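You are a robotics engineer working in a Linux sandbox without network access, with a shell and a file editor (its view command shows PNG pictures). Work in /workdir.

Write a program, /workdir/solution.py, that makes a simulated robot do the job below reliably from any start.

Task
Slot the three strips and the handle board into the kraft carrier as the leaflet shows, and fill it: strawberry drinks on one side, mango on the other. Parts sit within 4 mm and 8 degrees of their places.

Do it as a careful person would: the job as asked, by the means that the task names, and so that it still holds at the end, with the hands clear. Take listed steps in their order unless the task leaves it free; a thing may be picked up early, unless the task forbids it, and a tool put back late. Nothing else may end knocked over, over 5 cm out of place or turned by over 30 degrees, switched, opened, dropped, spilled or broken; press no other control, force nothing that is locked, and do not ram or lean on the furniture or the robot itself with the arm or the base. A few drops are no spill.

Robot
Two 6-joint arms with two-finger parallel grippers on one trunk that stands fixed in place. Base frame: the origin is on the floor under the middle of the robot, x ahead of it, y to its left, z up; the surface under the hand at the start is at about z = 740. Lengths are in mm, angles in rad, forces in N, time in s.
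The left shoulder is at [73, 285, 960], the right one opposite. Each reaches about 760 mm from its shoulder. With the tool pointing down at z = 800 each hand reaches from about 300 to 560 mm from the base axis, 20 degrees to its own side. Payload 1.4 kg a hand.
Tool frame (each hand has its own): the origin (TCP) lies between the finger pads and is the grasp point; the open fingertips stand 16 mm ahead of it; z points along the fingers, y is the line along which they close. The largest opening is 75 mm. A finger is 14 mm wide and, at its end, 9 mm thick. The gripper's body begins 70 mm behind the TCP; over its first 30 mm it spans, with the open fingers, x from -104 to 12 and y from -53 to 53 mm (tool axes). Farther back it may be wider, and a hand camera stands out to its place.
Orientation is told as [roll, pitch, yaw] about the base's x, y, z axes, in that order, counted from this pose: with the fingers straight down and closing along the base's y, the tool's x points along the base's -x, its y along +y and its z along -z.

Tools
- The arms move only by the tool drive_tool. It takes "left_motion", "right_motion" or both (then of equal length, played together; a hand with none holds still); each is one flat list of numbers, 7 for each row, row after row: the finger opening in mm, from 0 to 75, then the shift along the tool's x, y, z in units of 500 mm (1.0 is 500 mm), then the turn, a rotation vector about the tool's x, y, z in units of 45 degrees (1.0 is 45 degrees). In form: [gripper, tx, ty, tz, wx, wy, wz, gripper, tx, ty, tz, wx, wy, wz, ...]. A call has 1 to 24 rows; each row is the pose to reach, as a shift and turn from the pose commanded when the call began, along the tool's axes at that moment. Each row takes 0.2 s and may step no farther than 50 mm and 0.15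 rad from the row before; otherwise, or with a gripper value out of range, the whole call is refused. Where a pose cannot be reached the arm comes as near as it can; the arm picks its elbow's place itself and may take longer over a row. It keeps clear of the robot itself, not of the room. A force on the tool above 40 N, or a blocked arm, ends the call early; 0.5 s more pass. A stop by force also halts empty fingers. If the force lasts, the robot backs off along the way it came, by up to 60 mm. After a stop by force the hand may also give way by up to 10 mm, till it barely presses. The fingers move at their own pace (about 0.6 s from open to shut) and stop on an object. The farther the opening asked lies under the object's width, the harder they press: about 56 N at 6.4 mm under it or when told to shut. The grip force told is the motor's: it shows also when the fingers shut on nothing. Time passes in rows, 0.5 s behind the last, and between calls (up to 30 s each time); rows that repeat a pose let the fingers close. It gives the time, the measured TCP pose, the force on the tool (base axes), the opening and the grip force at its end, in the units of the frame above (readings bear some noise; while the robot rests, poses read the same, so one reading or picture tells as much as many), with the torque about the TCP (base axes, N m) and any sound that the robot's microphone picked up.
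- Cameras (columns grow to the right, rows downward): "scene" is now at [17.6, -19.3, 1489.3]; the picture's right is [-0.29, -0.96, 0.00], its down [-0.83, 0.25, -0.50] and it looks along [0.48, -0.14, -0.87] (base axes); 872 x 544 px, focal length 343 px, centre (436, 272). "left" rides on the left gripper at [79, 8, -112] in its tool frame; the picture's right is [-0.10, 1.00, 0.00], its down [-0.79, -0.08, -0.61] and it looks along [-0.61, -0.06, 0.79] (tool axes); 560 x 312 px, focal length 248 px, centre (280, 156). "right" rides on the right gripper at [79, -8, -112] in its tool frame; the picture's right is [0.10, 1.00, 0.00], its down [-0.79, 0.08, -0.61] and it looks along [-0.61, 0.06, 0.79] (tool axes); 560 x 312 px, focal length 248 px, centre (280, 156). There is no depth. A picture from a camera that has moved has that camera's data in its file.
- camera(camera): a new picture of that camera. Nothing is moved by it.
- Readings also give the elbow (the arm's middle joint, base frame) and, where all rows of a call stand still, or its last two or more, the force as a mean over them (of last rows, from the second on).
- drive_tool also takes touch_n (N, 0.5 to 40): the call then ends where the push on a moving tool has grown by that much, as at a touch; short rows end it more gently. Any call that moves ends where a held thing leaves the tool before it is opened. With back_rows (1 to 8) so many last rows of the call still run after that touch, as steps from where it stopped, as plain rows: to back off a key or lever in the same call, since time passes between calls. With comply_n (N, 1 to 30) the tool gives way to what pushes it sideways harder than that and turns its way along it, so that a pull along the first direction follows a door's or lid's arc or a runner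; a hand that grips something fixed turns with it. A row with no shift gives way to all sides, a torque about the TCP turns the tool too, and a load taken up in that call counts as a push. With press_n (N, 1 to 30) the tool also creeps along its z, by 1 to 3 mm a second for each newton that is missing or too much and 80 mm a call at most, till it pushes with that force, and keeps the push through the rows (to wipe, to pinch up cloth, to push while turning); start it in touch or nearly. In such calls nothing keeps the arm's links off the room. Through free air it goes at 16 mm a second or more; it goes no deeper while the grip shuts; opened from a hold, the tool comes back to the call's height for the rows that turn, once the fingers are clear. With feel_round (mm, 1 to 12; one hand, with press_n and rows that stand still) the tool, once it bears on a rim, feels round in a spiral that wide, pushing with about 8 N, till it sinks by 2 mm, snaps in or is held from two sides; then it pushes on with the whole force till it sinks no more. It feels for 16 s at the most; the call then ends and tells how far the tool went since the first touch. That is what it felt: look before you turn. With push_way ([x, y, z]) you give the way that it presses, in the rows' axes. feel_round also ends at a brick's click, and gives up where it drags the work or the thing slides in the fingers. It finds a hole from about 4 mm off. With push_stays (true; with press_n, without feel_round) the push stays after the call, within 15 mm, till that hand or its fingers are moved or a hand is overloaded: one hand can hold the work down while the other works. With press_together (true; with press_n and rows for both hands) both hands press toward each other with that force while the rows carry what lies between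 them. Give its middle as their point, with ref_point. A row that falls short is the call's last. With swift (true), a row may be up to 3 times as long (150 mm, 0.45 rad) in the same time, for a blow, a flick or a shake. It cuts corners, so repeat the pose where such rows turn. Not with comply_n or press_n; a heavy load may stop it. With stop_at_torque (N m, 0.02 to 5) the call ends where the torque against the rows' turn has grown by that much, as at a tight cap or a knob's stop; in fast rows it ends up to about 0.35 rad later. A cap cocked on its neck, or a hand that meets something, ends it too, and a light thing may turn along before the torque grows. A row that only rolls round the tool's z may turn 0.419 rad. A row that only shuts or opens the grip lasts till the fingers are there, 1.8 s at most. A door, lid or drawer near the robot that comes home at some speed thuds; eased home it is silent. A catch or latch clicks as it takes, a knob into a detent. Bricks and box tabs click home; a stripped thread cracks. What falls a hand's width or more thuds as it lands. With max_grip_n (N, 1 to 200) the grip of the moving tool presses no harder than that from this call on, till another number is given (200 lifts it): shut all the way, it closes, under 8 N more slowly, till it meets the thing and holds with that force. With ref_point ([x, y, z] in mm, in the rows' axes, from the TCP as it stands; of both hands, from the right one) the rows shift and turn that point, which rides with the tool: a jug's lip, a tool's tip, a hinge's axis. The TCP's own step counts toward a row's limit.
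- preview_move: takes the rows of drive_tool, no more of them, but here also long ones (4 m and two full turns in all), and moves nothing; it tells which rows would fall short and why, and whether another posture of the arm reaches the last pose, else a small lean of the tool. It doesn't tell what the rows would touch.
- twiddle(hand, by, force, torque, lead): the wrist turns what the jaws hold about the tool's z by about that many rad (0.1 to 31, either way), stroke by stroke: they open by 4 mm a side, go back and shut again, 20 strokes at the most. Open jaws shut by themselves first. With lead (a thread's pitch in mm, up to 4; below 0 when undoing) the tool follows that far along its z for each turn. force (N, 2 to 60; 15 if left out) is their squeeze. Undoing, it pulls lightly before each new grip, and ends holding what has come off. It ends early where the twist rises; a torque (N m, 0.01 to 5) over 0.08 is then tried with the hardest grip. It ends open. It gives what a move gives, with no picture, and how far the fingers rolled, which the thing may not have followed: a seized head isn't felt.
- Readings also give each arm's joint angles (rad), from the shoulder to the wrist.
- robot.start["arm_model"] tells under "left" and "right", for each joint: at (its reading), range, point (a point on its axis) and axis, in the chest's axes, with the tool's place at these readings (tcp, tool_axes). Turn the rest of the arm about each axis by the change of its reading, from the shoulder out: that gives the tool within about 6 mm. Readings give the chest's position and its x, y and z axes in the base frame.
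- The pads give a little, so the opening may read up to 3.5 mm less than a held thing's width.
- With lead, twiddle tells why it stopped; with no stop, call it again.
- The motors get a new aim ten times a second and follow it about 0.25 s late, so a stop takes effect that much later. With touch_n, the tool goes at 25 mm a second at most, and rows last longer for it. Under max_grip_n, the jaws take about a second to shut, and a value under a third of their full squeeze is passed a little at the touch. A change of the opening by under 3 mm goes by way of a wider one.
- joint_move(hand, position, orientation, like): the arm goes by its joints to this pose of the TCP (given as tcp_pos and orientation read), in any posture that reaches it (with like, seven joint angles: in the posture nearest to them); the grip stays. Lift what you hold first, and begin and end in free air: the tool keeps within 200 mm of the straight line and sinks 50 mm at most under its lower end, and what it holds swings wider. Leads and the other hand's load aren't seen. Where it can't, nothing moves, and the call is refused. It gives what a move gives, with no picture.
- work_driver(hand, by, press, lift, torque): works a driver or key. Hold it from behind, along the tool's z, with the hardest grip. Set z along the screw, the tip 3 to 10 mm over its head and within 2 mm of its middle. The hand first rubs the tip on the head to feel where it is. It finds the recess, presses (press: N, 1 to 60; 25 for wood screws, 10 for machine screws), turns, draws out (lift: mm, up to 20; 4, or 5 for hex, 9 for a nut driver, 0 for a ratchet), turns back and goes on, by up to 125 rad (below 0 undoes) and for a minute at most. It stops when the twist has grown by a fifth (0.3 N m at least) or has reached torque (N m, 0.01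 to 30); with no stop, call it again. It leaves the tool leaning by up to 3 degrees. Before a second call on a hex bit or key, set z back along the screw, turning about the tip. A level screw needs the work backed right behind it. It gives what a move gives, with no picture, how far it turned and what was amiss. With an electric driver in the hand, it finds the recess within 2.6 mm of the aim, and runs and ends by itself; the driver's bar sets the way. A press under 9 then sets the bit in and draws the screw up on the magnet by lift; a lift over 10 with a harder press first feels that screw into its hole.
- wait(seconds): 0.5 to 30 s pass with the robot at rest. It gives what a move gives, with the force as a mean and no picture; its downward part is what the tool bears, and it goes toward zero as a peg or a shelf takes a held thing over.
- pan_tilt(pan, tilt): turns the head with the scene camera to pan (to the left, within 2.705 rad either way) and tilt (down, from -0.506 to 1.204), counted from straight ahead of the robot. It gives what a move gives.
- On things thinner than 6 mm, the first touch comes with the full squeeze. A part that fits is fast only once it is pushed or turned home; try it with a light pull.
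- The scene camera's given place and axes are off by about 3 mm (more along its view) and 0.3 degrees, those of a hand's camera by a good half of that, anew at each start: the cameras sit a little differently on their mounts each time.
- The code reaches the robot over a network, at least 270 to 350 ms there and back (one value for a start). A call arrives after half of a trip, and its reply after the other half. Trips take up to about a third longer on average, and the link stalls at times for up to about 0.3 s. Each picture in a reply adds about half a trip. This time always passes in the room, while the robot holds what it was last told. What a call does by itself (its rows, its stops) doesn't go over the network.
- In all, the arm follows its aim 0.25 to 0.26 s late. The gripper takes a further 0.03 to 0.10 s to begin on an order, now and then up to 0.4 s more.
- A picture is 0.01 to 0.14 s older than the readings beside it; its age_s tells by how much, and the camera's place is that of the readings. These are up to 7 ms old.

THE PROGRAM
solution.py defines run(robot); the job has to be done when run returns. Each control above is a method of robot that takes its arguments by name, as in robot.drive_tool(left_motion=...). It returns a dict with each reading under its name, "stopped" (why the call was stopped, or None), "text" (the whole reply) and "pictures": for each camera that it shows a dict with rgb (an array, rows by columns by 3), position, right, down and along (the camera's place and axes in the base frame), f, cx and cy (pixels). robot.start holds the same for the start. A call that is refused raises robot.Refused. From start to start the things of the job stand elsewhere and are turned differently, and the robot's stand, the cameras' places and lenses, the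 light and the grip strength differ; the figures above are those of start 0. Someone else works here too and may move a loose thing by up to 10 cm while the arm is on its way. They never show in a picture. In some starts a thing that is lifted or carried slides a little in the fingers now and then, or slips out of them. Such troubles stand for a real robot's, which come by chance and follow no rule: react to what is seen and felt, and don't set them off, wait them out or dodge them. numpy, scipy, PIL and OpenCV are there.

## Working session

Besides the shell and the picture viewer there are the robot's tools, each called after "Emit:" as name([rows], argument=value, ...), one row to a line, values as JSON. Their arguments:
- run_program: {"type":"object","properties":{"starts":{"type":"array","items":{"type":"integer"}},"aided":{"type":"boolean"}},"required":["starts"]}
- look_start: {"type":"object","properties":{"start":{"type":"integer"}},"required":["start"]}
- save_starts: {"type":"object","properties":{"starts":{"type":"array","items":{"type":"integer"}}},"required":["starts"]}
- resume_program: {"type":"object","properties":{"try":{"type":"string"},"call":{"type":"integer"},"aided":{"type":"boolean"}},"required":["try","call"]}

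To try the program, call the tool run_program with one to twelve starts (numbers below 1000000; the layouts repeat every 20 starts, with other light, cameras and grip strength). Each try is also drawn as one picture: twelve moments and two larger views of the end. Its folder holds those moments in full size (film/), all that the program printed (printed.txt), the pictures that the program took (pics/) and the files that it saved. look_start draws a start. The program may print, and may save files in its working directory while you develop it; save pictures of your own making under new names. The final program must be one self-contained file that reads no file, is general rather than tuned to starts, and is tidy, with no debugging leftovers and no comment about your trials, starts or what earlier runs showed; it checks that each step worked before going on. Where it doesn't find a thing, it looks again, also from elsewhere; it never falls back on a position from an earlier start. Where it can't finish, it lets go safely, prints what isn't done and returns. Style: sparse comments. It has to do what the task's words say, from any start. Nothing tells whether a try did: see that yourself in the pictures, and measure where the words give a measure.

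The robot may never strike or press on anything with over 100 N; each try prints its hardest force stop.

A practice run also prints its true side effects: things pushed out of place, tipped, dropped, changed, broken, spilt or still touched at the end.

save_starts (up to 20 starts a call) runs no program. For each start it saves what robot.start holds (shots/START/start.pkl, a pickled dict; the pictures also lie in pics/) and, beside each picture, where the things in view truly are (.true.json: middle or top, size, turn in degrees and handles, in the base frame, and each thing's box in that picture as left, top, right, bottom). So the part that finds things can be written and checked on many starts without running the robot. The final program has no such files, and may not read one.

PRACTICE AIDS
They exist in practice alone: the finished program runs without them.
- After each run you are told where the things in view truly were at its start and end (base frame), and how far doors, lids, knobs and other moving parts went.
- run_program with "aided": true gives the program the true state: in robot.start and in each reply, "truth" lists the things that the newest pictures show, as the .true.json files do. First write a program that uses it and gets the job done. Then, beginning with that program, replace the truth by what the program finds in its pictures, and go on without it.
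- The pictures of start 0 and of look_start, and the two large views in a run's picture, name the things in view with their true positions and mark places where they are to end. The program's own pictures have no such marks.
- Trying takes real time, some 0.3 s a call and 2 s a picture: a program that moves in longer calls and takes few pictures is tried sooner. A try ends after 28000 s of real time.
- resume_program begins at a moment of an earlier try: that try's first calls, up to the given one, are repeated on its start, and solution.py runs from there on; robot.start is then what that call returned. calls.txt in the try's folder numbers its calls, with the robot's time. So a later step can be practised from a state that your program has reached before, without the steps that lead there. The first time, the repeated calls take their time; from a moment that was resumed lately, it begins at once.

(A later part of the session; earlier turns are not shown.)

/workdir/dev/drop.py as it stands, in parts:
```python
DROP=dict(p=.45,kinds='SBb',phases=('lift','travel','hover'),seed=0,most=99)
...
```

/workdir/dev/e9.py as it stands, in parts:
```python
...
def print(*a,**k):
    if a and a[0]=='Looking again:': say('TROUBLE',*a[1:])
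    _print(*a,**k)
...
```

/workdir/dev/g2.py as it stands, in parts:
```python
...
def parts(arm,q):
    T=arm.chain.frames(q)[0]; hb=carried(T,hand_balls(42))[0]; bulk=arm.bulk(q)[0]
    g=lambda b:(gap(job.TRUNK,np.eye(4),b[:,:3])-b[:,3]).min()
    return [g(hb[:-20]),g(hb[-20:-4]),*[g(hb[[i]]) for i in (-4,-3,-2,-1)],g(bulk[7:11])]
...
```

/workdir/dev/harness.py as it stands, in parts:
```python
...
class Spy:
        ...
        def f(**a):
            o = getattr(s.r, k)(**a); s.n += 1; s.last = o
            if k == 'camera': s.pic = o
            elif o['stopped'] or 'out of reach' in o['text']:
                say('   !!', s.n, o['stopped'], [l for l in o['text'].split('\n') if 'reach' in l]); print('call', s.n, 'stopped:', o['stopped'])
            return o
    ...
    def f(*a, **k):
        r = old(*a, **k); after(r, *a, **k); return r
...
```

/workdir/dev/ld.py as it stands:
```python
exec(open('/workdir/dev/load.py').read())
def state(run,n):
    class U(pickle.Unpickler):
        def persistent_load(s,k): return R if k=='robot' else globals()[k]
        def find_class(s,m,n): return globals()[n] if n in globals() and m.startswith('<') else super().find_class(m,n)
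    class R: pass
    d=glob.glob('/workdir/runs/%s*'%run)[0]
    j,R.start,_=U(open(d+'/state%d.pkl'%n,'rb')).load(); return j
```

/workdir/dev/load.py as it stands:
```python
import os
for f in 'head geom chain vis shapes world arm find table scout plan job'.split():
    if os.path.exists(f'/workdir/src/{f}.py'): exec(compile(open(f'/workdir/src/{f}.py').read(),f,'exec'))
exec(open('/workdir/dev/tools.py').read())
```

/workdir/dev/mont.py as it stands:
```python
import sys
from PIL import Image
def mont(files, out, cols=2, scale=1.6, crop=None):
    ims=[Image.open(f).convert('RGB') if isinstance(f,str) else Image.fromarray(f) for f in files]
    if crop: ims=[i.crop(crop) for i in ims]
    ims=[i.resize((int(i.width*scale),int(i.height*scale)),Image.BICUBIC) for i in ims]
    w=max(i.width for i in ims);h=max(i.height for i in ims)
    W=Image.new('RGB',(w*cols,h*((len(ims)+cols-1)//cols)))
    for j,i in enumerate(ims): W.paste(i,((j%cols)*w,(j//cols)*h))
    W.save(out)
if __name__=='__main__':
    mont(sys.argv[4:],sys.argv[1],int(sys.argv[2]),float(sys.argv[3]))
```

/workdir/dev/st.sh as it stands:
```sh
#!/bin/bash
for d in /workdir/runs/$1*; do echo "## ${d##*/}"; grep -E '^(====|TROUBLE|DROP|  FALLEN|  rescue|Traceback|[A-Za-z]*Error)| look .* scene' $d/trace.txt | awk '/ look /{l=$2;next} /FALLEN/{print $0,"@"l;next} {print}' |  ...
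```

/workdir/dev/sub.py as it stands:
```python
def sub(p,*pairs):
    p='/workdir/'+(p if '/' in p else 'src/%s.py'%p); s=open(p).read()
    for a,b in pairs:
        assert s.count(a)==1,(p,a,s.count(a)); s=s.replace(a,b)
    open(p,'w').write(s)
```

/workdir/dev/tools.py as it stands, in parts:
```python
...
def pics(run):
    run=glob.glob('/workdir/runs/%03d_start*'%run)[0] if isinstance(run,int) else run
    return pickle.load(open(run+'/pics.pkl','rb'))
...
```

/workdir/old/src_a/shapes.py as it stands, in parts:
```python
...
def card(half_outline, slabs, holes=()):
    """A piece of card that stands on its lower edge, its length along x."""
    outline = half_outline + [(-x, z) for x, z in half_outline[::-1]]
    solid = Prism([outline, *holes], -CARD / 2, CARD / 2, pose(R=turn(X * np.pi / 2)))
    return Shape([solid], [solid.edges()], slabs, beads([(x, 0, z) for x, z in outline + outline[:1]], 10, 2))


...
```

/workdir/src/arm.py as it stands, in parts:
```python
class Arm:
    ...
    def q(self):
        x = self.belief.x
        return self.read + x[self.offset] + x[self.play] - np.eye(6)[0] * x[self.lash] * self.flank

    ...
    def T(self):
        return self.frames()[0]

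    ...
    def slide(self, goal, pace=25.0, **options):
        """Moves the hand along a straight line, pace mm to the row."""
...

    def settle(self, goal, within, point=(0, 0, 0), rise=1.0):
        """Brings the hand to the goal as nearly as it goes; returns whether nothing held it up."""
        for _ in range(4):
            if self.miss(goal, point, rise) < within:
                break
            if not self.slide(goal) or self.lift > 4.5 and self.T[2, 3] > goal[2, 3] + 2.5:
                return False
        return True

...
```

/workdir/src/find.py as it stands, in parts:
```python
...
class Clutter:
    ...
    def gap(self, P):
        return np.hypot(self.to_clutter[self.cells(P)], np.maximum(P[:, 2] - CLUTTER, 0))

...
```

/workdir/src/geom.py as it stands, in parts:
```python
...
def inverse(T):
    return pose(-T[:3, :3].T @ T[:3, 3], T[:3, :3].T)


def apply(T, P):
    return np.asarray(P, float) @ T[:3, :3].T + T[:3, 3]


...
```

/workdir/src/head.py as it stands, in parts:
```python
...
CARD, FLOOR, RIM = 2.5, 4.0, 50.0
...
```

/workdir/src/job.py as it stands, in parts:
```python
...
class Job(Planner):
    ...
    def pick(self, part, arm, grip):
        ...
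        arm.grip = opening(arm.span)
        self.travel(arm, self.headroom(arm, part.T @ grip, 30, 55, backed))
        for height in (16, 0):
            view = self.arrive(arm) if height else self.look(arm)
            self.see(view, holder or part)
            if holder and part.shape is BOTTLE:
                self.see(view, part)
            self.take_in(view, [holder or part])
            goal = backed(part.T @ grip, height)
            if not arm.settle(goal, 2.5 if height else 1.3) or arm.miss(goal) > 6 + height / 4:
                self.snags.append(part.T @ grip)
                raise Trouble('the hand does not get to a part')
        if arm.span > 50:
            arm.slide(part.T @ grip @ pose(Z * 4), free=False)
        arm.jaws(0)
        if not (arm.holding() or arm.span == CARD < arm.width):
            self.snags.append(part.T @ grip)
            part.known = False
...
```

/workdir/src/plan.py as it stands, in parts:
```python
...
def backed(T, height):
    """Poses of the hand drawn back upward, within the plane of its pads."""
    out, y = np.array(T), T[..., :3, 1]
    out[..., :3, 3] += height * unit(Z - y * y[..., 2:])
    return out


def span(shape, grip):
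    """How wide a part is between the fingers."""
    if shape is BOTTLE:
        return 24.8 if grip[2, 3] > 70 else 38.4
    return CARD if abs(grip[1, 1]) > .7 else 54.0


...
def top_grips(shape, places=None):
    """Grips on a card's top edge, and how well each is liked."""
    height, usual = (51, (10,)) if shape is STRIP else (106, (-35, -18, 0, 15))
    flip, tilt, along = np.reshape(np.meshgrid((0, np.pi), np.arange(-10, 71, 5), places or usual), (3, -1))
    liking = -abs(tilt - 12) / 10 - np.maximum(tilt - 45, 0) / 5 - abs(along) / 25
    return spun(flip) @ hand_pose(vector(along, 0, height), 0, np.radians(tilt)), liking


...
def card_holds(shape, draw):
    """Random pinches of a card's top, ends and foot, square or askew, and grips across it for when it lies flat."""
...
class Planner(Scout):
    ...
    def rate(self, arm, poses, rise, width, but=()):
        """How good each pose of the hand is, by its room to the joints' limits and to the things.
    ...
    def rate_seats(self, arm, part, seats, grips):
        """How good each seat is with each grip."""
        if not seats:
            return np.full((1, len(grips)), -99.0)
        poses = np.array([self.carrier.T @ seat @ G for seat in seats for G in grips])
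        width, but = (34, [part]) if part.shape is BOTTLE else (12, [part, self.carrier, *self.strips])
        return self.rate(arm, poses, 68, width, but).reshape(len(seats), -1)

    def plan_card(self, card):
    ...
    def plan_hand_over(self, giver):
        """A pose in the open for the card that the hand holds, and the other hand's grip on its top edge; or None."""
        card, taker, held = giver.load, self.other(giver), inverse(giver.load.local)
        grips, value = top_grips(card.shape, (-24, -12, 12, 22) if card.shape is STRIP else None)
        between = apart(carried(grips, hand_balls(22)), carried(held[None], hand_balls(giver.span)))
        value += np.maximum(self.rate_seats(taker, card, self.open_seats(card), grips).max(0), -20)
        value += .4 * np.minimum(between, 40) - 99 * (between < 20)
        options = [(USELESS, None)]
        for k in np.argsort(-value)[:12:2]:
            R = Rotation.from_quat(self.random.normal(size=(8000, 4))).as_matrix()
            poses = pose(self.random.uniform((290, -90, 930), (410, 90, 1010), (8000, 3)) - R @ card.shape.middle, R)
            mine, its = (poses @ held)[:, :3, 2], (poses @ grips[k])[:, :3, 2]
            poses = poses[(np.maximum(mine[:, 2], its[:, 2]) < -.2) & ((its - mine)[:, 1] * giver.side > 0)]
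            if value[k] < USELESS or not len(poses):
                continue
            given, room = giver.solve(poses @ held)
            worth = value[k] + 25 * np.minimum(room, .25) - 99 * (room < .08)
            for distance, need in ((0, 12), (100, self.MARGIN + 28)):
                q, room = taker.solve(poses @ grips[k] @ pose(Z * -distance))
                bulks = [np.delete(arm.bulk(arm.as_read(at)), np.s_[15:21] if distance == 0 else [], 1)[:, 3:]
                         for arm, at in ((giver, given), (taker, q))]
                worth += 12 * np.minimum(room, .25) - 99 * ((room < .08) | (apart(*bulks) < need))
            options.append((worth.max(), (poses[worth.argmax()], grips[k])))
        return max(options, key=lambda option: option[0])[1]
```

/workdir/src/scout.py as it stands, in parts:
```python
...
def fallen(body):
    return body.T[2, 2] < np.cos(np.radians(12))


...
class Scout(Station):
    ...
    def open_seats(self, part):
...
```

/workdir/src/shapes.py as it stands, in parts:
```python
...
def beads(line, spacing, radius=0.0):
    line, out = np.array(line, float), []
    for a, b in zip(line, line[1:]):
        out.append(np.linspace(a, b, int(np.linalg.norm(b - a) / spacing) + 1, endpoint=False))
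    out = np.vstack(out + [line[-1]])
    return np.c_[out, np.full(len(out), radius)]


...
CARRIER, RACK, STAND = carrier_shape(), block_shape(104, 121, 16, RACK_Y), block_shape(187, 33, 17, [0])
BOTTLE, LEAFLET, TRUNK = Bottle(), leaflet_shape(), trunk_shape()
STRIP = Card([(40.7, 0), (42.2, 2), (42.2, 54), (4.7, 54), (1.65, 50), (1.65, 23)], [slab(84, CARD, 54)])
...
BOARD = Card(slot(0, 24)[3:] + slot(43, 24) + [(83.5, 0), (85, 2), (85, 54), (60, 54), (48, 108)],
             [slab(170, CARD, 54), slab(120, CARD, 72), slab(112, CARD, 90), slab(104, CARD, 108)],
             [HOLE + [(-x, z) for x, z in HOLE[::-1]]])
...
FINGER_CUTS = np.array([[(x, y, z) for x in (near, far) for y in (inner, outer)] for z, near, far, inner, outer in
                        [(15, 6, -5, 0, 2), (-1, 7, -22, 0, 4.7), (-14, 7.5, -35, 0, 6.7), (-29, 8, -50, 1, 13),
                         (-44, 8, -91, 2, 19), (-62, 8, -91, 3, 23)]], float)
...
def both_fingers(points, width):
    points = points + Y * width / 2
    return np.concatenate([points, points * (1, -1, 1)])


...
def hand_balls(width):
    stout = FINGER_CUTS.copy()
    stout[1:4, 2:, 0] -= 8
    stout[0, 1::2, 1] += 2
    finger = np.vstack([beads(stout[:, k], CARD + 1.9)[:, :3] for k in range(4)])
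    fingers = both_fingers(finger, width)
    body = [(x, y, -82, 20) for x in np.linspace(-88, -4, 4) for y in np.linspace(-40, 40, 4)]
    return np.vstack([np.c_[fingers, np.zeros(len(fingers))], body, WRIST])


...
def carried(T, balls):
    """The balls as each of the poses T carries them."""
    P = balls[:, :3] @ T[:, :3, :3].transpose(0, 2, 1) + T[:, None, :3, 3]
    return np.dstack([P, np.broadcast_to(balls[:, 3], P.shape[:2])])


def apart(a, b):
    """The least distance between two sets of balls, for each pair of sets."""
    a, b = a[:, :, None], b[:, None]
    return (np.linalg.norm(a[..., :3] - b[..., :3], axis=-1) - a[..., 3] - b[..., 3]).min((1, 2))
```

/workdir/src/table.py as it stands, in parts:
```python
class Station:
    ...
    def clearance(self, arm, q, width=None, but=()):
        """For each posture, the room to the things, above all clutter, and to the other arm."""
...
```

View /workdir/tmp/v.png

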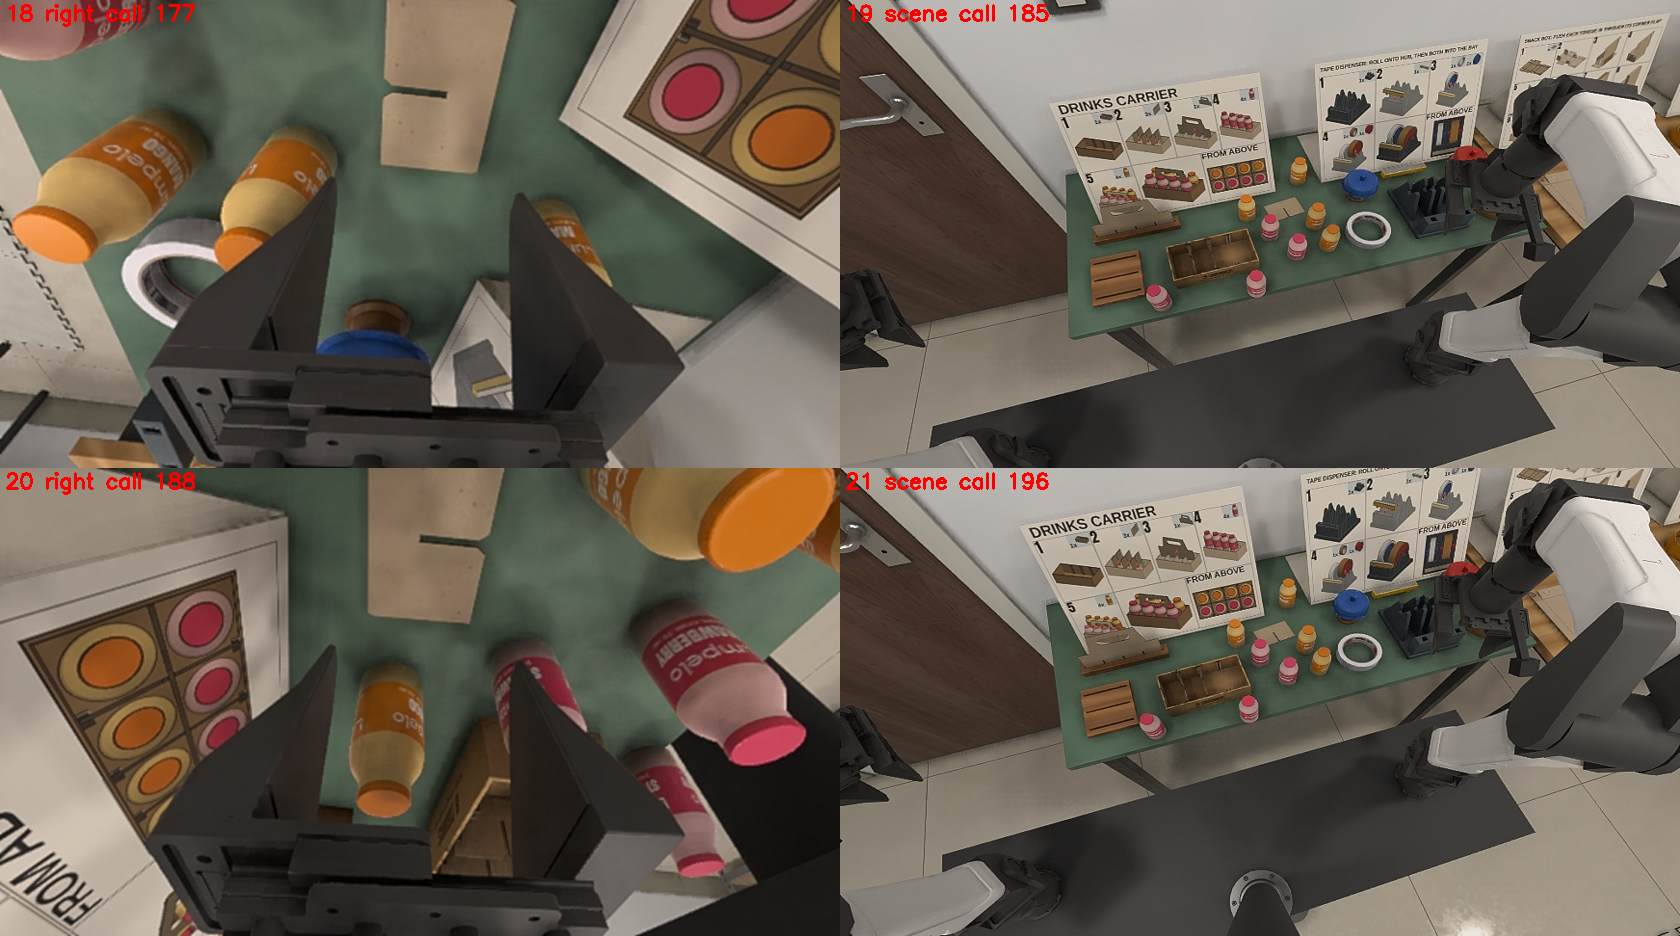

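```bash
cd /workdir && cat > dev/v15.py <<'EOF'
exec(open('/workdir/dev/ld.py').read())
import re
ns=sorted(int(re.findall(r'state(\d+)',f)[0]) for f in glob.glob('/workdir/runs/061_start291/state*.pkl'))
print(ns)
for n in ns:
    j=state('061_start291',n); a=j.arms[1]
    if a.T[2,3]<810 and not a.load:
        print(n,a.T[:3,3],a.width,'model room',j.clearance(a,a.q[None],None,[j.strips[2]])[0])
        for b in j.parts[4:]:
            c=apply(inverse(a.T),apply(b.T,Z*84))
            if np.linalg.norm(c)<140:
                balls=carried(a.T[None],hand_balls(a.width))[0]
                print('    cap',b.T[:2,3],'tool',c,'gap %.1f'%(gap(BOTTLE,b.T,balls[:,:3])-balls[:,3]).min())
EOF
python dev/v15.py
```

```text
[109, 119, 128, 130, 139, 146, 157, 167, 175, 178, 185, 189, 196, 201, 213, 216, 223, 227]
146 [490.86  -8.76 757.41] 71.1 model room [   1.33 -103.67  209.03]
    cap [ 515.86 -114.7 ] tool [ -19.14 -108.46  -64.05] gap 38.2
178 [ 518.83 -227.33  788.42] 71.6 model room [ 10.09 -72.3  293.16]
    cap [ 444.63 -149.35] tool [ 88.05 -61.3  -36.7 ] gap 63.3
    cap [ 453.91 -258.58] tool [-21.15 -69.55 -34.04] gap 9.8
    cap [ 515.57 -114.05] tool [111.63  14.36 -38.17] gap 61.0
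    cap [ 602.81 -264.57] tool [-51.02  76.36 -35.55] gap 13.1
189 [ 511.96 -178.83  803.54] 71.6 model room [  6.11 -57.49 277.48]
    cap [ 378.19 -191.35] tool [-10.32 134.31 -17.96] gap 73.7
    cap [ 444.54 -149.23] tool [-41.63  62.3  -15.12] gap 5.9
    cap [ 453.87 -258.56] tool [ 67.08  69.83 -27.32] gap 49.1
    cap [ 515.28 -113.85] tool [-65.76 -13.01 -13.19] gap 17.2
    cap [ 602.71 -264.43] tool [ 95.49 -76.23 -32.31] gap 76.8
201 [ 523.27 -232.    772.85] 71.6 model room [  8.02 -87.81 295.71]
    cap [ 444.2  -149.09] tool [ 88.92 -65.82 -59.2 ] gap 56.9
    cap [ 452.98 -258.23] tool [-19.67 -73.6  -49.33] gap 14.3
    cap [ 515.   -113.77] tool [113.09   9.5  -61.76] gap 38.3
    cap [ 602.24 -264.34] tool [-48.46  72.87 -47.23] gap 7.7
216 [ 513.37 -173.49  777.91] 71.5 model room [  5.15 -82.55 109.62]
    cap [ 444.27 -149.15] tool [ 36.07 -65.03 -44.27] gap 13.2
    cap [ 452.91 -258.28] tool [-72.89 -72.77 -48.22] gap 4.9
    cap [ 515.03 -113.79] tool [ 60.53  10.24 -44.02] gap 38.7
    cap [ 602.25 -264.47] tool [-101.59   73.81  -50.24] gap 8.0
227 [ 516.96 -175.88  783.9 ] 71.5 model room [  6.36 -77.25 280.65]
    cap [ 444.25 -149.13] tool [-43.84  67.49 -33.65] gap 6.1
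    cap [ 452.88 -258.31] tool [ 63.61  75.37 -52.37] gap 45.2
    cap [ 514.97 -113.74] tool [-67.79  -7.75 -28.94] gap 15.8
    cap [ 602.3  -264.42] tool [ 92.27 -71.26 -55.94] gap 62.8
```

```bash
cd /workdir && cat dev/tools.py | head -40; cat > dev/v16.py <<'EOF'
exec(open('/workdir/dev/ld.py').read())
old=hand_balls
def new(width):
    stout = FINGER_CUTS.copy()
    stout[1:4, 2:, 0] -= 8
    stout[:, 1::2, 1] = np.minimum(9 - stout[:, 1::2, 2] / 3, 26)
    finger = np.vstack([beads(stout[:, k], CARD + 1.9)[:, :3] for k in range(4)]+[beads((stout[:,1]*t+stout[:,3]*(1-t)),4.4)[:,:3] for t in (.25,.5,.75)])
    fingers = both_fingers(finger, width)
    return np.c_[fingers, np.zeros(len(fingers))]
SH=dict(carrier=CARRIER,rack=RACK,stand=STAND,board=BOARD)
out=[]
for d in sorted(glob.glob('/workdir/runs/05[3-9]*')+glob.glob('/workdir/runs/06*')):
    if not os.path.exists(d+'/pics.pkl'): continue
    for k,e in enumerate(pickle.load(open(d+'/pics.pkl','rb'))):
        for (T,w) in e['arms']:
            if T[2,3]>880: continue
            bo,bn=(carried(T[None],f(w))[0] for f in (old,new)); bo=bo[bo[:,3]==0]
            for nm,at in e['things']:
                if nm.startswith('leaf'): continue
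                s=SH.get(nm) or (STRIP if nm.startswith('strip') else BOTTLE)
                if gap(s,at,apply(T,[Z*8]))[0]<4 or gap(s,at,apply(T,[Z*14]))[0]<4: continue
                g0,g1=gap(s,at,bo[:,:3]).min(),gap(s,at,bn[:,:3]).min()
                if g1<3 and g1<g0-.5: out.append((d[-12:],k,e['call'],nm,round(g0,1),round(g1,1),new(w)[gap(s,at,bn[:,:3]).argmin(),:3].round(),int((gap(s,at,bn[:,:3])==0).sum()),w))
print(len(out))
for o in out: print(*o)
EOF
python dev/v16.py
```

```text
import sys,time,pickle,glob,json; sys.path.insert(0,'/workdir/dev')
from mont import mont
def rectify(view,T,xr,yr,sc=6,grid=10,gain=1.0):
    xs=np.arange(xr[0],xr[1],1/sc);ys=np.arange(yr[1],yr[0],-1/sc)
    P=np.stack([*np.meshgrid(xs,ys),np.zeros((len(ys),len(xs)))],-1)
    U=view.pixels(apply(T,P)).astype(np.float32)
    im=cv2.remap(view.rgb,U[...,0],U[...,1],cv2.INTER_CUBIC)
    im=np.clip(255*(im/255.)**(1/gain),0,255).astype(np.uint8)
    for x in np.arange(np.ceil(xr[0]/grid)*grid,xr[1],grid):
        cv2.putText(im,'%d'%x,(int((x-xr[0])*sc)-10,12),0,.4,(0,255,255))
        for y in np.arange(np.ceil(yr[0]/grid)*grid,yr[1],grid):
            cv2.drawMarker(im,(int(round((x-xr[0])*sc)),int(round((yr[1]-y)*sc))),(0,0,255),cv2.MARKER_CROSS,7)
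            cv2.putText(im,'%d'%y,(2,int((yr[1]-y)*sc)+4),0,.4,(0,255,255))
    return im
def overlay(view,items,sc=3,gain=1.0,mask=False):
    im=cv2.resize(view.rgb,None,fx=sc,fy=sc,interpolation=cv2.INTER_CUBIC)
    im=np.clip(255*(im/255.)**(1/gain),0,255).astype(np.uint8)
    if mask:
        m=cv2.resize(view.free,None,fx=sc,fy=sc,interpolation=cv2.INTER_NEAREST); im[cv2.morphologyEx(m,cv2.MORPH_GRADIENT,np.ones((2,2)))>0]=(255,0,0)
    for k,(shape,T) in enumerate(items):
        mid,half=view.marks(shape,T,[b for j,b in enumerate(items) if j!=k])
        for a,b in zip(view.pixels(apply(T,mid-half*.6)),view.pixels(apply(T,mid+half*.6))):
            cv2.line(im,tuple(np.int32(((a+.5)*sc-.5)*16)),tuple(np.int32(((b+.5)*sc-.5)*16)),(0,0,255) if shape is not CARRIER else (255,0,255),1,cv2.LINE_AA,4)
    return im
np.set_printoptions(suppress=True,precision=2,linewidth=170)
XZ=pose((0,0,0),turn(X*np.pi/2))
SH={'kraft drinks carrier':CARRIER,'cross strip':STRIP,'handle board':BOARD,'strawberry drink':BOTTLE,'mango drink':BOTTLE}
def truths(T):
    return [(SH[t['name']],flat(t['centre'][0],t['centre'][1],np.radians(t['yaw']),t['foot_top_z'][0])) for t in T if t['name'] in SH]
def shape_of(n):
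    return CARRIER if n=='carrier' else RACK if n=='rack' else STAND if n=='stand' else BOARD if n=='board' else STRIP if n.startswith('strip') else LEAFLET if n.startswith('leaf') else BOTTLE
def pics(run):
    run=glob.glob('/workdir/runs/%03d_start*'%run)[0] if isinstance(run,int) else run
    return pickle.load(open(run+'/pics.pkl','rb'))
def view_of(e):
    p=dict(e['pic'],rgb=cv2.imdecode(e['pic']['rgb'],1)); v=View(p); v.T=e['T']; v.free=np.unpackbits(e['free'])[:v.free.size].reshape(v.free.shape); v.things=dict(e['things']); v.arms=e['arms']; v.hand=e['hand']
    v.items=lambda but=():[(shape_of(n),T) for n,T in v.things.items() if n not in but]
    return v
19
053_start121 87 283 board 3.7 2.3 [  8. -28. -22.] 0 22.7
053_start127 68 221 board 4.8 2.6 [  8. -27. -18.] 0 23.3
058_start230 100 356 board 4.4 2.1 [-26. -20.   1.] 0 23.6
058_start230 100 356 s3 5.5 1.7 [  7. -23.  -8.] 0 23.6
058_start254 78 261 board 3.9 0.6 [-18.  29.   2.] 0 42.0
058_start254 201 702 board 2.5 1.8 [-16.  18.   8.] 0 23.6
059_start260 55 192 board 5.3 2.4 [ 7. 30. -1.] 0 41.9
059_start263 62 214 board 2.3 0.0 [ 6. 28.  7.] 4 42.1
059_start265 55 192 board 5.1 2.2 [  7. -29.   3.] 0 42.1
059_start271 60 219 board 2.3 1.1 [-12.  27.  10.] 0 42.0
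059_start271 106 386 board 2.0 0.3 [ 6. 28.  7.] 0 41.9
059_start274 135 483 board 5.4 2.8 [-26.  20.   1.] 0 22.9
060_start283 100 340 board 4.7 2.8 [  8. -28. -22.] 0 23.1
060_start297 83 263 carrier 2.4 0.0 [  7. -29.   3.] 9 42.0
060_start297 86 275 carrier 1.9 0.0 [  7. -29.   3.] 14 42.0
060_start297 91 293 carrier 5.5 0.4 [  7.  34. -11.] 0 42.0
061_start291 20 188 s2 8.2 2.4 [-38.  48.  -9.] 0 71.6
061_start291 23 200 m1 13.9 1.1 [-17. -60. -48.] 0 71.6
061_start291 23 200 m3 8.2 1.4 [-42.  54. -29.] 0 71.6
```

```bash
cd /workdir && cat > tmp/e.py <<'EOF'
exec(open('/workdir/dev/sub.py').read())
sub('shapes',("""    stout[0, 1::2, 1] += 2
    finger = np.vstack([beads(stout[:, k], CARD + 1.9)[:, :3] for k in range(4)])
    fingers = both_fingers(finger, width)
""","""    stout[:, 1::2, 1] = np.minimum(9 - stout[:, 1::2, 2] / 3, 26)
    edges = [beads(stout[:, k], CARD + 1.9) for k in range(4)]
    back = [beads(line, 9) for line in np.linspace(stout[1:, 1], stout[1:, 3], 5)[1:-1]]
    fingers = both_fingers(np.vstack(edges + back)[:, :3], width)
"""))
sub('arm',("""    def settle(self, goal, within, point=(0, 0, 0), rise=1.0):""","""    def settle(self, goal, within, point=(0, 0, 0), rise=1.0, pace=25.0):"""),
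("if not self.slide(goal) or self.lift","if not self.slide(goal, pace) or self.lift"))
sub('job',("""            goal = backed(part.T @ grip, height)
            if not arm.settle(goal, 2.5 if height else 1.3) or""","""            goal, pace = backed(part.T @ grip, height), 6 if fallen(part) else 25
            if not arm.settle(goal, 2.5 if height else 1.3, pace=pace) or"""))
EOF
python tmp/e.py && python dev/v15.py | grep model && dev/mk
```

```text
146 [490.86  -8.76 757.41] 71.1 model room [   1.33 -103.67  209.03]
178 [ 518.83 -227.33  788.42] 71.6 model room [  1.31 -72.3  293.16]
189 [ 511.96 -178.83  803.54] 71.6 model room [  0.71 -57.49 277.48]
201 [ 523.27 -232.    772.85] 71.6 model room [  0.6  -87.81 295.71]
216 [ 513.37 -173.49  777.91] 71.5 model room [  0.31 -82.55 109.62]
227 [ 516.96 -175.88  783.9 ] 71.5 model room [  0.   -77.25 280.65]
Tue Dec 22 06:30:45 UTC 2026
```

Emit:
resume_program(try="060_start291", call=109, aided=true)

```text
start 291: the program ran to its end; ended at 524 s after 109 calls; force stops 0; side effects: drinks strip3 is still touched; picture: runs/062_start291/film.png
truly, at the start (base frame, mm): kraft drinks carrier middle [402.0, -19.0, 765.0], turned -89.0 degrees; cross strip middle [370.0, 185.0, 771.0], turned -90.0 degrees; cross strip middle [415.0, 185.0, 771.0], turned -90.0 degrees; cross strip middle [460.0, 185.0, 771.0], turned -90.0 degrees; handle board middle [537.0, 130.0, 798.0], turned -90.0 degrees; strawberry drink middle [495.0, 70.0, 782.0], turned 166.0 degrees; strawberry drink middle [376.0, -197.0, 782.0], turned -56.0 degrees; strawberry drink middle [310.0, -90.0, 782.0], turned 25.0 degrees; strawberry drink middle [442.0, -157.0, 782.0], turned -8.0 degrees; mango drink middle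 [599.0, -274.0, 782.0], turned 131.0 degrees; mango drink middle [513.0, -123.0, 782.0], turned 28.0 degrees; mango drink middle [450.0, -265.0, 782.0], turned 5.0 degrees; mango drink middle [381.0, -273.0, 782.0], turned 27.0 degrees; double-sided tape roll middle [395.0, -375.0, 752.0], turned -90.0 degrees; narrow hub middle [515.0, -400.0, 793.0], turned -90.0 degrees; tape dispenser middle [424.0, -540.0, 785.0], turned -90.0 degrees
truly, at the end (base frame, mm): kraft drinks carrier middle [403.0, -20.0, 765.0], turned -88.0 degrees; cross strip middle [401.0, 24.0, 771.0], turned 1.0 degrees; cross strip middle [403.0, -19.0, 771.0], turned 2.0 degrees; cross strip middle [507.0, -143.0, 887.0], turned -171.0 degrees; handle board middle [537.0, 130.0, 798.0], turned -90.0 degrees; strawberry drink middle [328.0, 103.0, 782.0], turned 109.0 degrees; strawberry drink middle [376.0, -197.0, 782.0], turned -56.0 degrees; strawberry drink middle [310.0, -90.0, 782.0], turned 25.0 degrees; strawberry drink middle [440.0, -156.0, 782.0], turned -7.0 degrees; mango drink middle [599.0, -274.0, 782.0], turned 131.0 degrees; mango drink middle [513.0, -123.0, 782.0], turned 28.0 degrees; mango drink middle [450.0, -265.0, 782.0], turned 5.0 degrees; mango drink middle [381.0, -273.0, 782.0], turned 27.0 degrees; leaflet middle [671.0, 0.0, 873.0], turned -90.0 degrees; narrow hub middle [515.0, -400.0, 793.0], turned -90.0 degrees; double-sided tape roll middle [395.0, -375.0, 752.0], turned -90.0 degrees
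Looking again: a thing is not where it was
Looking again: there is no spot to put a part down on
Looking again: there is no spot to put a part down on
Looking again: there is no spot to put a part down on
Looking again: there is no spot to put a part down on
Looking again: there is no spot to put a part down on
Looking again: there is no spot to put a part down on
seated 2 cpu 106
```

```bash
cd /workdir && dev/st.sh 062_start291; grep -vE "^     (s|m)[0-3] " runs/062_start291/trace.txt | sed -n '/PICK strip2/,$p' | grep -vE "^     (carrier|rack|stand|board|strip0|strip1)" | head -90 | cut -c1-170; ls runs/062_start291/*.pkl
```

```text
## 062_start291
 rescue 
 rescue 3.9r27 2.6l27
PICK s3 l; ASIDE s3 left
 rescue 3.4r27 1.6l27
PICK strip2 r; TROUBLE a thing is not where it was
 FALLEN STRIP card 1 [523.9 -1. 744.2] axis [ 0.2 -1. -0. ] 0.87/30 truth off 10 cpu 2 @6
 FALLEN STRIP card 2 [524.8 -1.4 741.7] axis [ 0.2 -1. -0. ] 0.86/77 truth off 9 cpu 4 @6
 rescue -10.2r27 -11.2l27
PICK strip2 r; ASIDE strip2 right
 rescue -10.0r27
PICK strip2 r; ASIDE strip2 right
TROUBLE there is no spot to put a part down on
ASIDE strip2 right
TROUBLE there is no spot to put a part down on
ASIDE strip2 right
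TROUBLE there is no spot to put a part down on
ASIDE strip2 right
TROUBLE there is no spot to put a part down on
ASIDE strip2 right
TROUBLE there is no spot to put a part down on
ASIDE strip2 right
TROUBLE there is no spot to put a part down on

==== PICK strip2 right span 54.0 at [11.9 14.1 27. ] z [ 0.4  0.4 -0.8] y [-0.7  0.7 -0. ]
 travel right [518.7  21.5 823.1] yaw 47 tilt 33 miss 3.6
 look 5 right call 131
     locate ok 0.61/336 [-0.38 -1.61 -0.23 | 0.3 0.0 -0.0]
     strip2 FAIL 0.14/62 0.20/61 
TROUBLE a thing is not where it was
CHECKPOINT 131 cpu 24
  jaws left 41.8 -> 42.0
  slide left [322.7 109.1 971.4] err [-0.2 -0.   1.1] 0.1° F [0.0, 0.2, -0.5] w 42.0
  jaws right 71.0 -> 70.9
  slide right [517.4  18.5 889.4] err [1.2 1.1 2.1] 0.8° F [0.1, 0.1, -2.0] w 70.9
 travel left [235. 410. 985.] yaw 23 tilt 6 miss 1.9
 travel right [ 235. -410.  985.] yaw -23 tilt 6 miss 2.6
 look 6 scene call 138
  FALLEN STRIP card 1 [523.9  -1.  744.2] axis [ 0.2 -1.  -0. ] 0.87/30 truth off 10 cpu 2
 look 7 left call 140
     locate ok 0.80/550 [0.14 -0.79 -0.17 | 0.2 0.1 -0.0]
  FALLEN STRIP card 2 [524.8  -1.4 741.7] axis [ 0.2 -1.  -0. ] 0.86/77 truth off 9 cpu 4
     strip2 ok 0.87/76 0.88/74 [0.70 -0.85 0.21 | -0.4 0.1 0.4]
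CHECKPOINT 140 cpu 38
  rescue -10.2r27 -11.2l27
==== PICK strip2 right span 54.0 at [-31.5  16.3  27. ] z [ 0.2  0.  -1. ] y [-0.2  1.  -0. ]
 travel left [235. 410. 985.] yaw 23 tilt 6 miss 2.6
 travel right [494.7  -7.5 812.5] yaw 11 tilt 14 miss 1.1
 look 8 right call 143
     locate ok 0.68/596 [-0.26 -1.13 0.42 | 0.2 -0.0 -0.1]
     strip2 ok 0.88/78 0.88/78 [0.15 1.96 -0.63 | 0.2 0.0 0.0]
  slide right [494.7  -7.2 774.4] err [-2.  -0.5  0.6] 0.5° F [-2.2, -1.9, 1.5] w 70.9
 look 9 right call 145
     strip2 ok 0.89/71 [0.07 0.38 -0.25 | 0.1 0.0 0.1]
  slide right [494.7  -7.3 758.3] err [ 0.8 -0.5 -1.3] 0.4° F [-0.5, 0.6, 6.1] w 70.8
  slide right [494.7  -7.3 758.3] err [0.2 0.2 0.7] 0.4° F [-3.4, -2.1, 0.3] w 70.9
  slide right [495.6  -7.1 754.5] err [0.8 1.2 3.2] 0.5° F [2.6, 1.1, 2.1] w 70.9
  jaws right 0 -> 52.6
  slide right [496.3  -5.8 832.5] err [ 0.6 -0.1  0.6] 0.4° F [0.2, 0.1, 0.2] w 52.6
 look 10 right call 151
     strip2 ok 0.86/73 0.84/73 [0.38 0.23 -0.82 | 0.2 -0.5 0.1]
CHECKPOINT 151 cpu 41
==== ASIDE strip2 right
 look 11 scene call 152
 travel right [ 510.4 -221.6  806.3] yaw 80 tilt 15 miss 4.3
 look 12 right call 154
     locate ok 0.63/471 [-0.50 -0.31 -0.94 | 0.1 -0.2 -0.1]
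     strip2 ok 0.85/73 [0.03 -0.00 -0.09 | 0.1 -0.0 0.0]
  slide right [ 510.5 -221.6  764.2] err [0.1 1.3 1. ] 0.2° F [0.2, 0.1, -0.3] w 52.6
  slide right [ 510.5 -221.6  754.2] err [-1.7 -1.5  2.5] 0.4° F [-0.6, 0.5, 2.8] w 52.6
  slide right [ 508.8 -223.1  756.8] err [-0.1  0.4  0.2] 0.1° F [-1.1, 0.8, 2.7] w 52.6
  jaws right 71.0 -> 70.5
  slide right [ 506.2 -222.   827.4] err [-0.   0.2  0.5] 0.3° F [-0.5, 0.3, -2.0] w 70.4
CHECKPOINT 159 cpu 59
  rescue -10.0r27
==== PICK strip2 right span 54.0 at [-35.7  16.2  27. ] z [ 0.   0.2 -1. ] y [-1.   0.2  0. ]
 travel right [ 505.9 -227.7  813.6] yaw 79 tilt 12 miss 0.5
 look 13 right call 161
     locate ok 0.66/575 [-0.11 -0.01 -0.13 | 0.0 -0.0 -0.0]
     strip2 ok 0.88/76 0.87/75 [1.84 -0.09 1.31 | -0.3 0.3 -0.4]
  slide right [ 507.2 -226.3  774.6] err [-2.1 -0.   0.8] 0.3° F [0.1, -0.4, 0.0] w 70.4
 look 14 right call 163
     strip2 ok 0.90/81 [0.20 -0.09 -0.44 | -0.1 0.0 -0.0]
  slide right [ 507.1 -226.3  758.5] err [-1.6 -0.2 -0.3] 0.4° F [-2.6, -0.7, 0.9] w 70.4
  slide right [ 507.1 -226.3  758.5] err [-0.9 -0.3  0. ] 0.3° F [-0.9, -0.9, 0.2] w 70.4
  slide right [ 507.2 -225.5  754.6] err [0.5 0.3 2.2] 0.2° F [-2.3, -0.3, 3.2] w 70.3
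  jaws right 0 -> 52.3
  slide right [ 509.3 -224.6  831.5] err [ 0.   0.3 -0.7] 0.1° F [-0.3, 0.0, 0.2] w 52.3
 look 15 right call 169
     strip2 ok 0.85/69 0.85/69 [1.14 0.22 1.84 | -0.9 -0.0 -0.5]
CHECKPOINT 169 cpu 63
==== ASIDE strip2 right
 look 16 scene call 170
TROUBLE there is no spot to put a part down on
CHECKPOINT 170 cpu 65
  jaws left 41.8 -> 42.0
  jaws right 0.0 -> 52.3
  slide right [ 509.2 -224.1  900.8] err [-0.4  0.  -0.1] 0.3° F [-1.1, 0.5, -0.6] w 52.3
 travel right [ 508.2 -219.9  888. ] yaw 77 tilt 12 miss 1.7
 look 17 scene call 176
 look 18 right call 178
     locate ok 0.67/617 [-0.13 0.26 -0.47 | 0.0 0.1 -0.1]
 look 19 left call 180
     locate ok 0.67/596 [-0.13 0.47 -0.24 | -0.1 -0.0 -0.1]
CHECKPOINT 180 cpu 74
==== ASIDE strip2 right
 look 20 scene call 181
TROUBLE there is no spot to put a part down on
CHECKPOINT 181 cpu 77
  jaws left 41.8 -> 42.0
  slide left [369.7 117.3 960.8] err [-0.7  0.4 -1. ] 0.3° F [0.0, 0.5, -1.7] w 42.0
  jaws right 0.0 -> 52.3
  slide right [ 422.2 -136.6  965.1] err [ 0.8 -0.2 -0.5] 0.3° F [-1.9, 0.1, -0.3] w 52.3
 travel left [235. 410. 985.] yaw 23 tilt 6 miss 1.6
runs/062_start291/falls.pkl
runs/062_start291/joints.pkl
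runs/062_start291/pics.pkl
runs/062_start291/state109.pkl
runs/062_start291/state120.pkl
runs/062_start291/state129.pkl
runs/062_start291/state131.pkl
runs/062_start291/state140.pkl
runs/062_start291/state151.pkl
runs/062_start291/state159.pkl
runs/062_start291/state169.pkl
runs/062_start291/state170.pkl
runs/062_start291/state180.pkl
runs/062_start291/state181.pkl
runs/062_start291/state189.pkl
runs/062_start291/state190.pkl
runs/062_start291/state196.pkl
runs/062_start291/state197.pkl
runs/062_start291/state208.pkl
runs/062_start291/state209.pkl
runs/062_start291/state217.pkl
runs/062_start291/state218.pkl
```

```bash
cd /workdir && for d in runs/053* runs/054*; do echo "$d: $(grep -c slipped $d/printed.txt)"; done | tr '\n' ' '; echo; dev/st.sh 053 | grep -B1 -A2 "slipped" | cut -c1-260 | sed 's/.*\(.\{130\}\)$/\1/' | head -60; cat > dev/v17.py <<'EOF'
exec(open('/workdir/dev/ld.py').read())
for n in (151,169):
    j=state('062_start291',n); giver=j.arms[1]; card=giver.load; held=inverse(card.local); print(held)
    grips, value = top_grips(card.shape, (-24, -12, 12, 22,30,36))
    between = apart(carried(grips, hand_balls(22)), carried(held[None], hand_balls(giver.span)))
    seat=j.rate_seats(j.arms[0], card, j.open_seats(card), grips).max(0)
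    for k in np.argsort(-between)[:60:6]: print('  ',grips[k][:3,3],grips[k][:3,2],grips[k][:3,0],round(between[k]),round(value[k],1),round(seat[k]))
EOF
python dev/v17.py
```

```text
runs/053_start120: 0 runs/053_start121: 0 runs/053_start122: 0 runs/053_start123: 0 runs/053_start124: 0 runs/053_start125: 0 runs/053_start126: 0 runs/053_start127: 0 runs/053_start128: 2 runs/053_start129: 0 runs/054_start210: 1 runs/054_start211: 1 runs/054_start212: 0 runs/054_start213: 0 runs/054_start214: 1 runs/054_start215: 1 runs/054_start216: 0 runs/054_start217: 0 runs/054_start218: 0 runs/054_start219: 3 
## 053_start128
NSERT strip1 l; PICK strip2 l; INSERT strip2 l; PICK board l; INSERT board l; PICK s0 l; TROUBLE a part slipped out of the fingers
PICK s1 r; INSERT s1 r; PICK s0 l; INSERT s0 l; PICK s3 l; TROUBLE a part slipped out of the fingers
ERT s3 l; PICK s2 r; INSERT s2 r; PICK m0 r; INSERT m0 r; PICK m2 r; INSERT m2 r; PICK m3 r; INSERT m3 r; PICK m1 r; INSERT m1 r; 
## 053_start129
[[ -0.97  -0.01   0.26 -30.16]
 [ -0.26  -0.    -0.97  15.03]
 [  0.01  -1.     0.    27.04]
 [  0.     0.     0.     1.  ]]
   [36.  0. 51.] [-0.17  0.   -0.98] [-0.98  0.    0.17] 27 -3.6 -99
   [36.  0. 51.] [ 0.17  0.   -0.98] [-0.98  0.   -0.17] 21 -1.6 -99
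   [22.  0. 51.] [-0.17  0.   -0.98] [-0.98  0.    0.17] 15 -3.1 -98
   [22.  0. 51.] [ 0.  0. -1.] [-1.  0.  0.] 13 -2.1 -99
   [30.  0. 51.] [ 0.42  0.   -0.91] [-0.91  0.   -0.42] 10 -2.5 9
   [24. -0. 51.] [-0.71  0.   -0.71] [ 0.71 -0.   -0.71] 8 -4.3 8
   [12.  0. 51.] [-0.09  0.   -1.  ] [-1.    0.    0.09] 6 -2.2 -99
   [12. -0. 51.] [-0.94  0.   -0.34] [ 0.34 -0.   -0.94] 4 -11.3 -99
   [22.  0. 51.] [ 0.5   0.   -0.87] [-0.87  0.   -0.5 ] 4 -2.7 9
   [-36.   0.  51.] [ 0.17 -0.   -0.98] [ 0.98 -0.    0.17] 3 -3.6 -99
[[ -0.98   0.     0.22 -34.99]
 [ -0.22   0.    -0.98  13.65]
 [ -0.    -1.    -0.    27.57]
 [  0.     0.     0.     1.  ]]
   [36.  0. 51.] [-0.17  0.   -0.98] [-0.98  0.    0.17] 29 -3.6 -99
   [36.  0. 51.] [ 0.17  0.   -0.98] [-0.98  0.   -0.17] 22 -1.6 -98
   [30.  0. 51.] [ 0.17  0.   -0.98] [-0.98  0.   -0.17] 17 -1.4 -99
   [24. -0. 51.] [-0.87  0.   -0.5 ] [ 0.5  -0.   -0.87] 15 -8.8 -99
   [24. -0. 51.] [-0.77  0.   -0.64] [ 0.64 -0.   -0.77] 12 -5.8 8
   [12.  0. 51.] [-0.17  0.   -0.98] [-0.98  0.    0.17] 9 -2.7 -99
   [24. -0. 51.] [-0.57  0.   -0.82] [ 0.82 -0.   -0.57] 7 -3.3 9
   [12.  0. 51.] [ 0.09  0.   -1.  ] [-1.    0.   -0.09] 5 -1.2 -99
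   [22.  0. 51.] [ 0.5   0.   -0.87] [-0.87  0.   -0.5 ] 4 -2.7 9
   [24. -0. 51.] [-0.42  0.   -0.91] [ 0.91 -0.   -0.42] 3 -2.3 9
```

```bash
cd /workdir && cat > tmp/e.py <<'EOF'
exec(open('/workdir/dev/sub.py').read())
sub('plan',("""        return self.rate(arm, poses, 68, width, but).reshape(len(seats), -1)
""","""        on_ribs = (np.abs(np.array(grips)[:, 0, 3]) > 30) * (part.shape is STRIP)
        return self.rate(arm, poses, 68, width, but).reshape(len(seats), -1) - 99 * on_ribs
"""),
("(-24, -12, 12, 22) if","(-35, -24, -12, 12, 22, 35) if"),
("99 * (between < 20)","99 * (between < 16)"))
EOF
python tmp/e.py && cat > dev/v17.py <<'EOF'
exec(open('/workdir/dev/ld.py').read())
for n in (151,169):
    j=state('062_start291',n); giver=j.arms[1]; card=giver.load
    t=time.time(); r=j.plan_hand_over(giver); print(n,r and (r[0][:3,3],r[1][:3,3],r[1][:3,2]),time.time()-t)
count=400; draw=lambda a,b: j.random.uniform(a,b,count)
for grips,liking in card_holds(STRIP,draw):
    for k in np.argsort(-liking)[[0,20,60,120,200,300]]:
        giver.span=span(STRIP,grips[k]); card.local=inverse(grips[k])
        r=j.plan_hand_over(giver); print(grips[k][:3,3],grips[k][:3,2],round(liking[k]),'->',r and (r[1][:3,3],r[1][:3,2],round(j.rate_seats(j.arms[0],card,j.open_seats(card),[r[1]]).max()),apart(carried(r[1][None], hand_balls(22)), carried(grips[k][None], hand_balls(giver.span)))))
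EOF
python dev/v17.py
```

```text
151 (array([309.7 ,  35.14, 922.2 ]), array([35.,  0., 51.]), array([ 0.17,  0.  , -0.98])) 5.457768440246582
169 (array([293.54,  27.37, 937.6 ]), array([35.,  0., 51.]), array([ 0.,  0., -1.])) 4.656189441680908
[ 8.75  0.   51.5 ] [ 0.16  0.   -0.99] 5 -> None
[22.91 -0.   51.5 ] [-0.23  0.   -0.97] 5 -> None
[18.94 -0.44 51.48] [ 0.33  0.07 -0.94] 4 -> None
[27.82 -0.88 51.44] [ 0.33  0.15 -0.93] 3 -> None
[22.06 -0.   51.5 ] [-0.83  0.   -0.56] 1 -> (array([-35.,   0.,  51.]), array([ 0.82,  0.  , -0.57]), -198, array([24.56]))
[-27.15   3.17  50.61] [ 0.17 -0.53 -0.83] -1 -> None
[-39.2    0.    26.67] [ 0.71 -0.    0.71] -1 -> (array([22.,  0., 51.]), array([ 0.5 ,  0.  , -0.87]), 9, array([42.46]))
[39.2  -0.   37.85] [-0.9   0.    0.45] -1 -> (array([-22.,   0.,  51.]), array([-0.17,  0.  , -0.98]), 5, array([38.22]))
[-39.2    0.    17.32] [ 0.95  0.   -0.3 ] -1 -> (array([24., -0., 51.]), array([-0.64,  0.  , -0.77]), 9, array([38.76]))
[-39.2    0.14  34.05] [ 0.98 -0.02 -0.19] -1 -> (array([24., -0., 51.]), array([-0.34,  0.  , -0.94]), 9, array([31.21]))
[39.12 -0.99 19.29] [-0.98  0.17  0.14] -3 -> (array([-24.,   0.,  51.]), array([ 0.26,  0.  , -0.97]), 8, array([36.33]))
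[38.79  2.18 29.33] [-0.93 -0.36 -0.09] -5 -> (array([-24.,   0.,  51.]), array([ 0.57,  0.  , -0.82]), 9, array([34.51]))
[ 5.27 -0.    3.  ] [-0.4   0.    0.92] -1 -> (array([-22.,   0.,  51.]), array([-0.42,  0.  , -0.91]), 9, array([27.06]))
[-26.62   0.     3.  ] [-0.25  0.    0.97] -1 -> (array([24., -0., 51.]), array([-0.34,  0.  , -0.94]), 9, array([31.33]))
[-3.14  0.    3.  ] [ 0.01 -0.    1.  ] -1 -> None
[-23.92   0.     3.  ] [ 0.37 -0.    0.93] -1 -> None
[ 1.7 -1.1  3.1] [0.01 0.18 0.98] -3 -> None
[17.65 -2.31  3.45] [0.22 0.39 0.9 ] -5 -> (array([-12.,   0.,  51.]), array([ 0.17,  0.  , -0.98]), 9, array([21.69]))
[-22.22 -11.87  27.  ] [ 0.01  1.   -0.  ] -1 -> (array([22.,  0., 51.]), array([ 0.26,  0.  , -0.97]), 9, array([22.85]))
[21.32  9.9  27.  ] [ 0.12 -0.99 -0.  ] -2 -> (array([-22.,   0.,  51.]), array([-0.26,  0.  , -0.97]), 9, array([18.6]))
[-20.51 -14.72  27.  ] [-0.16  0.99 -0.  ] -5 -> (array([22.,  0., 51.]), array([ 0.26,  0.  , -0.97]), 9, array([18.24]))
[ 25.26 -16.06  27.  ] [ 0.14  0.99 -0.  ] -6 -> (array([-22.,   0.,  51.]), array([-0.26,  0.  , -0.97]), 9, array([23.29]))
[-18.57 -16.34  27.  ] [-0.31  0.95 -0.  ] -8 -> (array([22.,  0., 51.]), array([ 0.17,  0.  , -0.98]), 5, array([16.26]))
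[-25.83  15.75  27.  ] [-0.05 -1.   -0.  ] -14 -> None
```

```bash
cd /workdir && sed -i 's/99 \* (between < 16)/99 * (between < 14)/' src/plan.py && cat > dev/cfg.py <<'EOF'
DROP.update(p=0); MOST=7; STOP=5
GO=1; RESUME='/workdir/runs/062_start291/state151.pkl'
EOF
dev/mk; head -3 runs/062_start291/calls.txt; wc -l runs/062_start291/calls.txt
```

```text
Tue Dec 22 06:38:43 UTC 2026
1 0.9 s drive_tool
2 2.0 s drive_tool
3 4.1 s drive_tool
218 runs/062_start291/calls.txt
```

Emit:
resume_program(try="062_start291", call=151, aided=true)

```text
start 291: the program ran to its end; ended at 663 s after 139 calls; force stops 0; side effects: none; picture: runs/063_start291/film.png
truly, at the start (base frame, mm): kraft drinks carrier middle [402.0, -19.0, 765.0], turned -89.0 degrees; cross strip middle [370.0, 185.0, 771.0], turned -90.0 degrees; cross strip middle [415.0, 185.0, 771.0], turned -90.0 degrees; cross strip middle [460.0, 185.0, 771.0], turned -90.0 degrees; handle board middle [537.0, 130.0, 798.0], turned -90.0 degrees; strawberry drink middle [495.0, 70.0, 782.0], turned 166.0 degrees; strawberry drink middle [376.0, -197.0, 782.0], turned -56.0 degrees; strawberry drink middle [310.0, -90.0, 782.0], turned 25.0 degrees; strawberry drink middle [442.0, -157.0, 782.0], turned -8.0 degrees; mango drink middle [599.0, -274.0, 782.0], turned 131.0 degrees; mango drink middle [513.0, -123.0, 782.0], turned 28.0 degrees; mango drink middle [450.0, -265.0, 782.0], turned 5.0 degrees; mango drink middle [381.0, -273.0, 782.0], turned 27.0 degrees; double-sided tape roll middle [395.0, -375.0, 752.0], turned -90.0 degrees; narrow hub middle [515.0, -400.0, 793.0], turned -90.0 degrees; tape dispenser middle [424.0, -540.0, 785.0], turned -90.0 degrees
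truly, at the end (base frame, mm): kraft drinks carrier middle [403.0, -20.0, 765.0], turned -88.0 degrees; cross strip middle [403.0, 24.0, 771.0], turned 1.0 degrees; cross strip middle [404.0, -19.0, 771.0], turned 2.0 degrees; cross strip middle [405.0, -63.0, 771.0], turned 2.0 degrees; handle board middle [404.0, -20.0, 798.0], turned -89.0 degrees; strawberry drink middle [328.0, 101.0, 782.0], turned 109.0 degrees; strawberry drink middle [376.0, -197.0, 782.0], turned -56.0 degrees; strawberry drink middle [381.0, 44.0, 786.0], turned 44.0 degrees; strawberry drink middle [442.0, -157.0, 782.0], turned -8.0 degrees; mango drink middle [599.0, -274.0, 782.0], turned 131.0 degrees; mango drink middle [513.0, -123.0, 782.0], turned 28.0 degrees; mango drink middle [450.0, -265.0, 782.0], turned 5.0 degrees; mango drink middle [381.0, -273.0, 782.0], turned 27.0 degrees; double-sided tape roll middle [395.0, -375.0, 752.0], turned -90.0 degrees; leaflet middle [671.0, 0.0, 873.0], turned -90.0 degrees; tape dispenser middle [424.0, -540.0, 785.0], turned -90.0 degrees
Looking again: the right arm finds no free way to [ 235. -410.  985.]
seated 5 cpu 100
```

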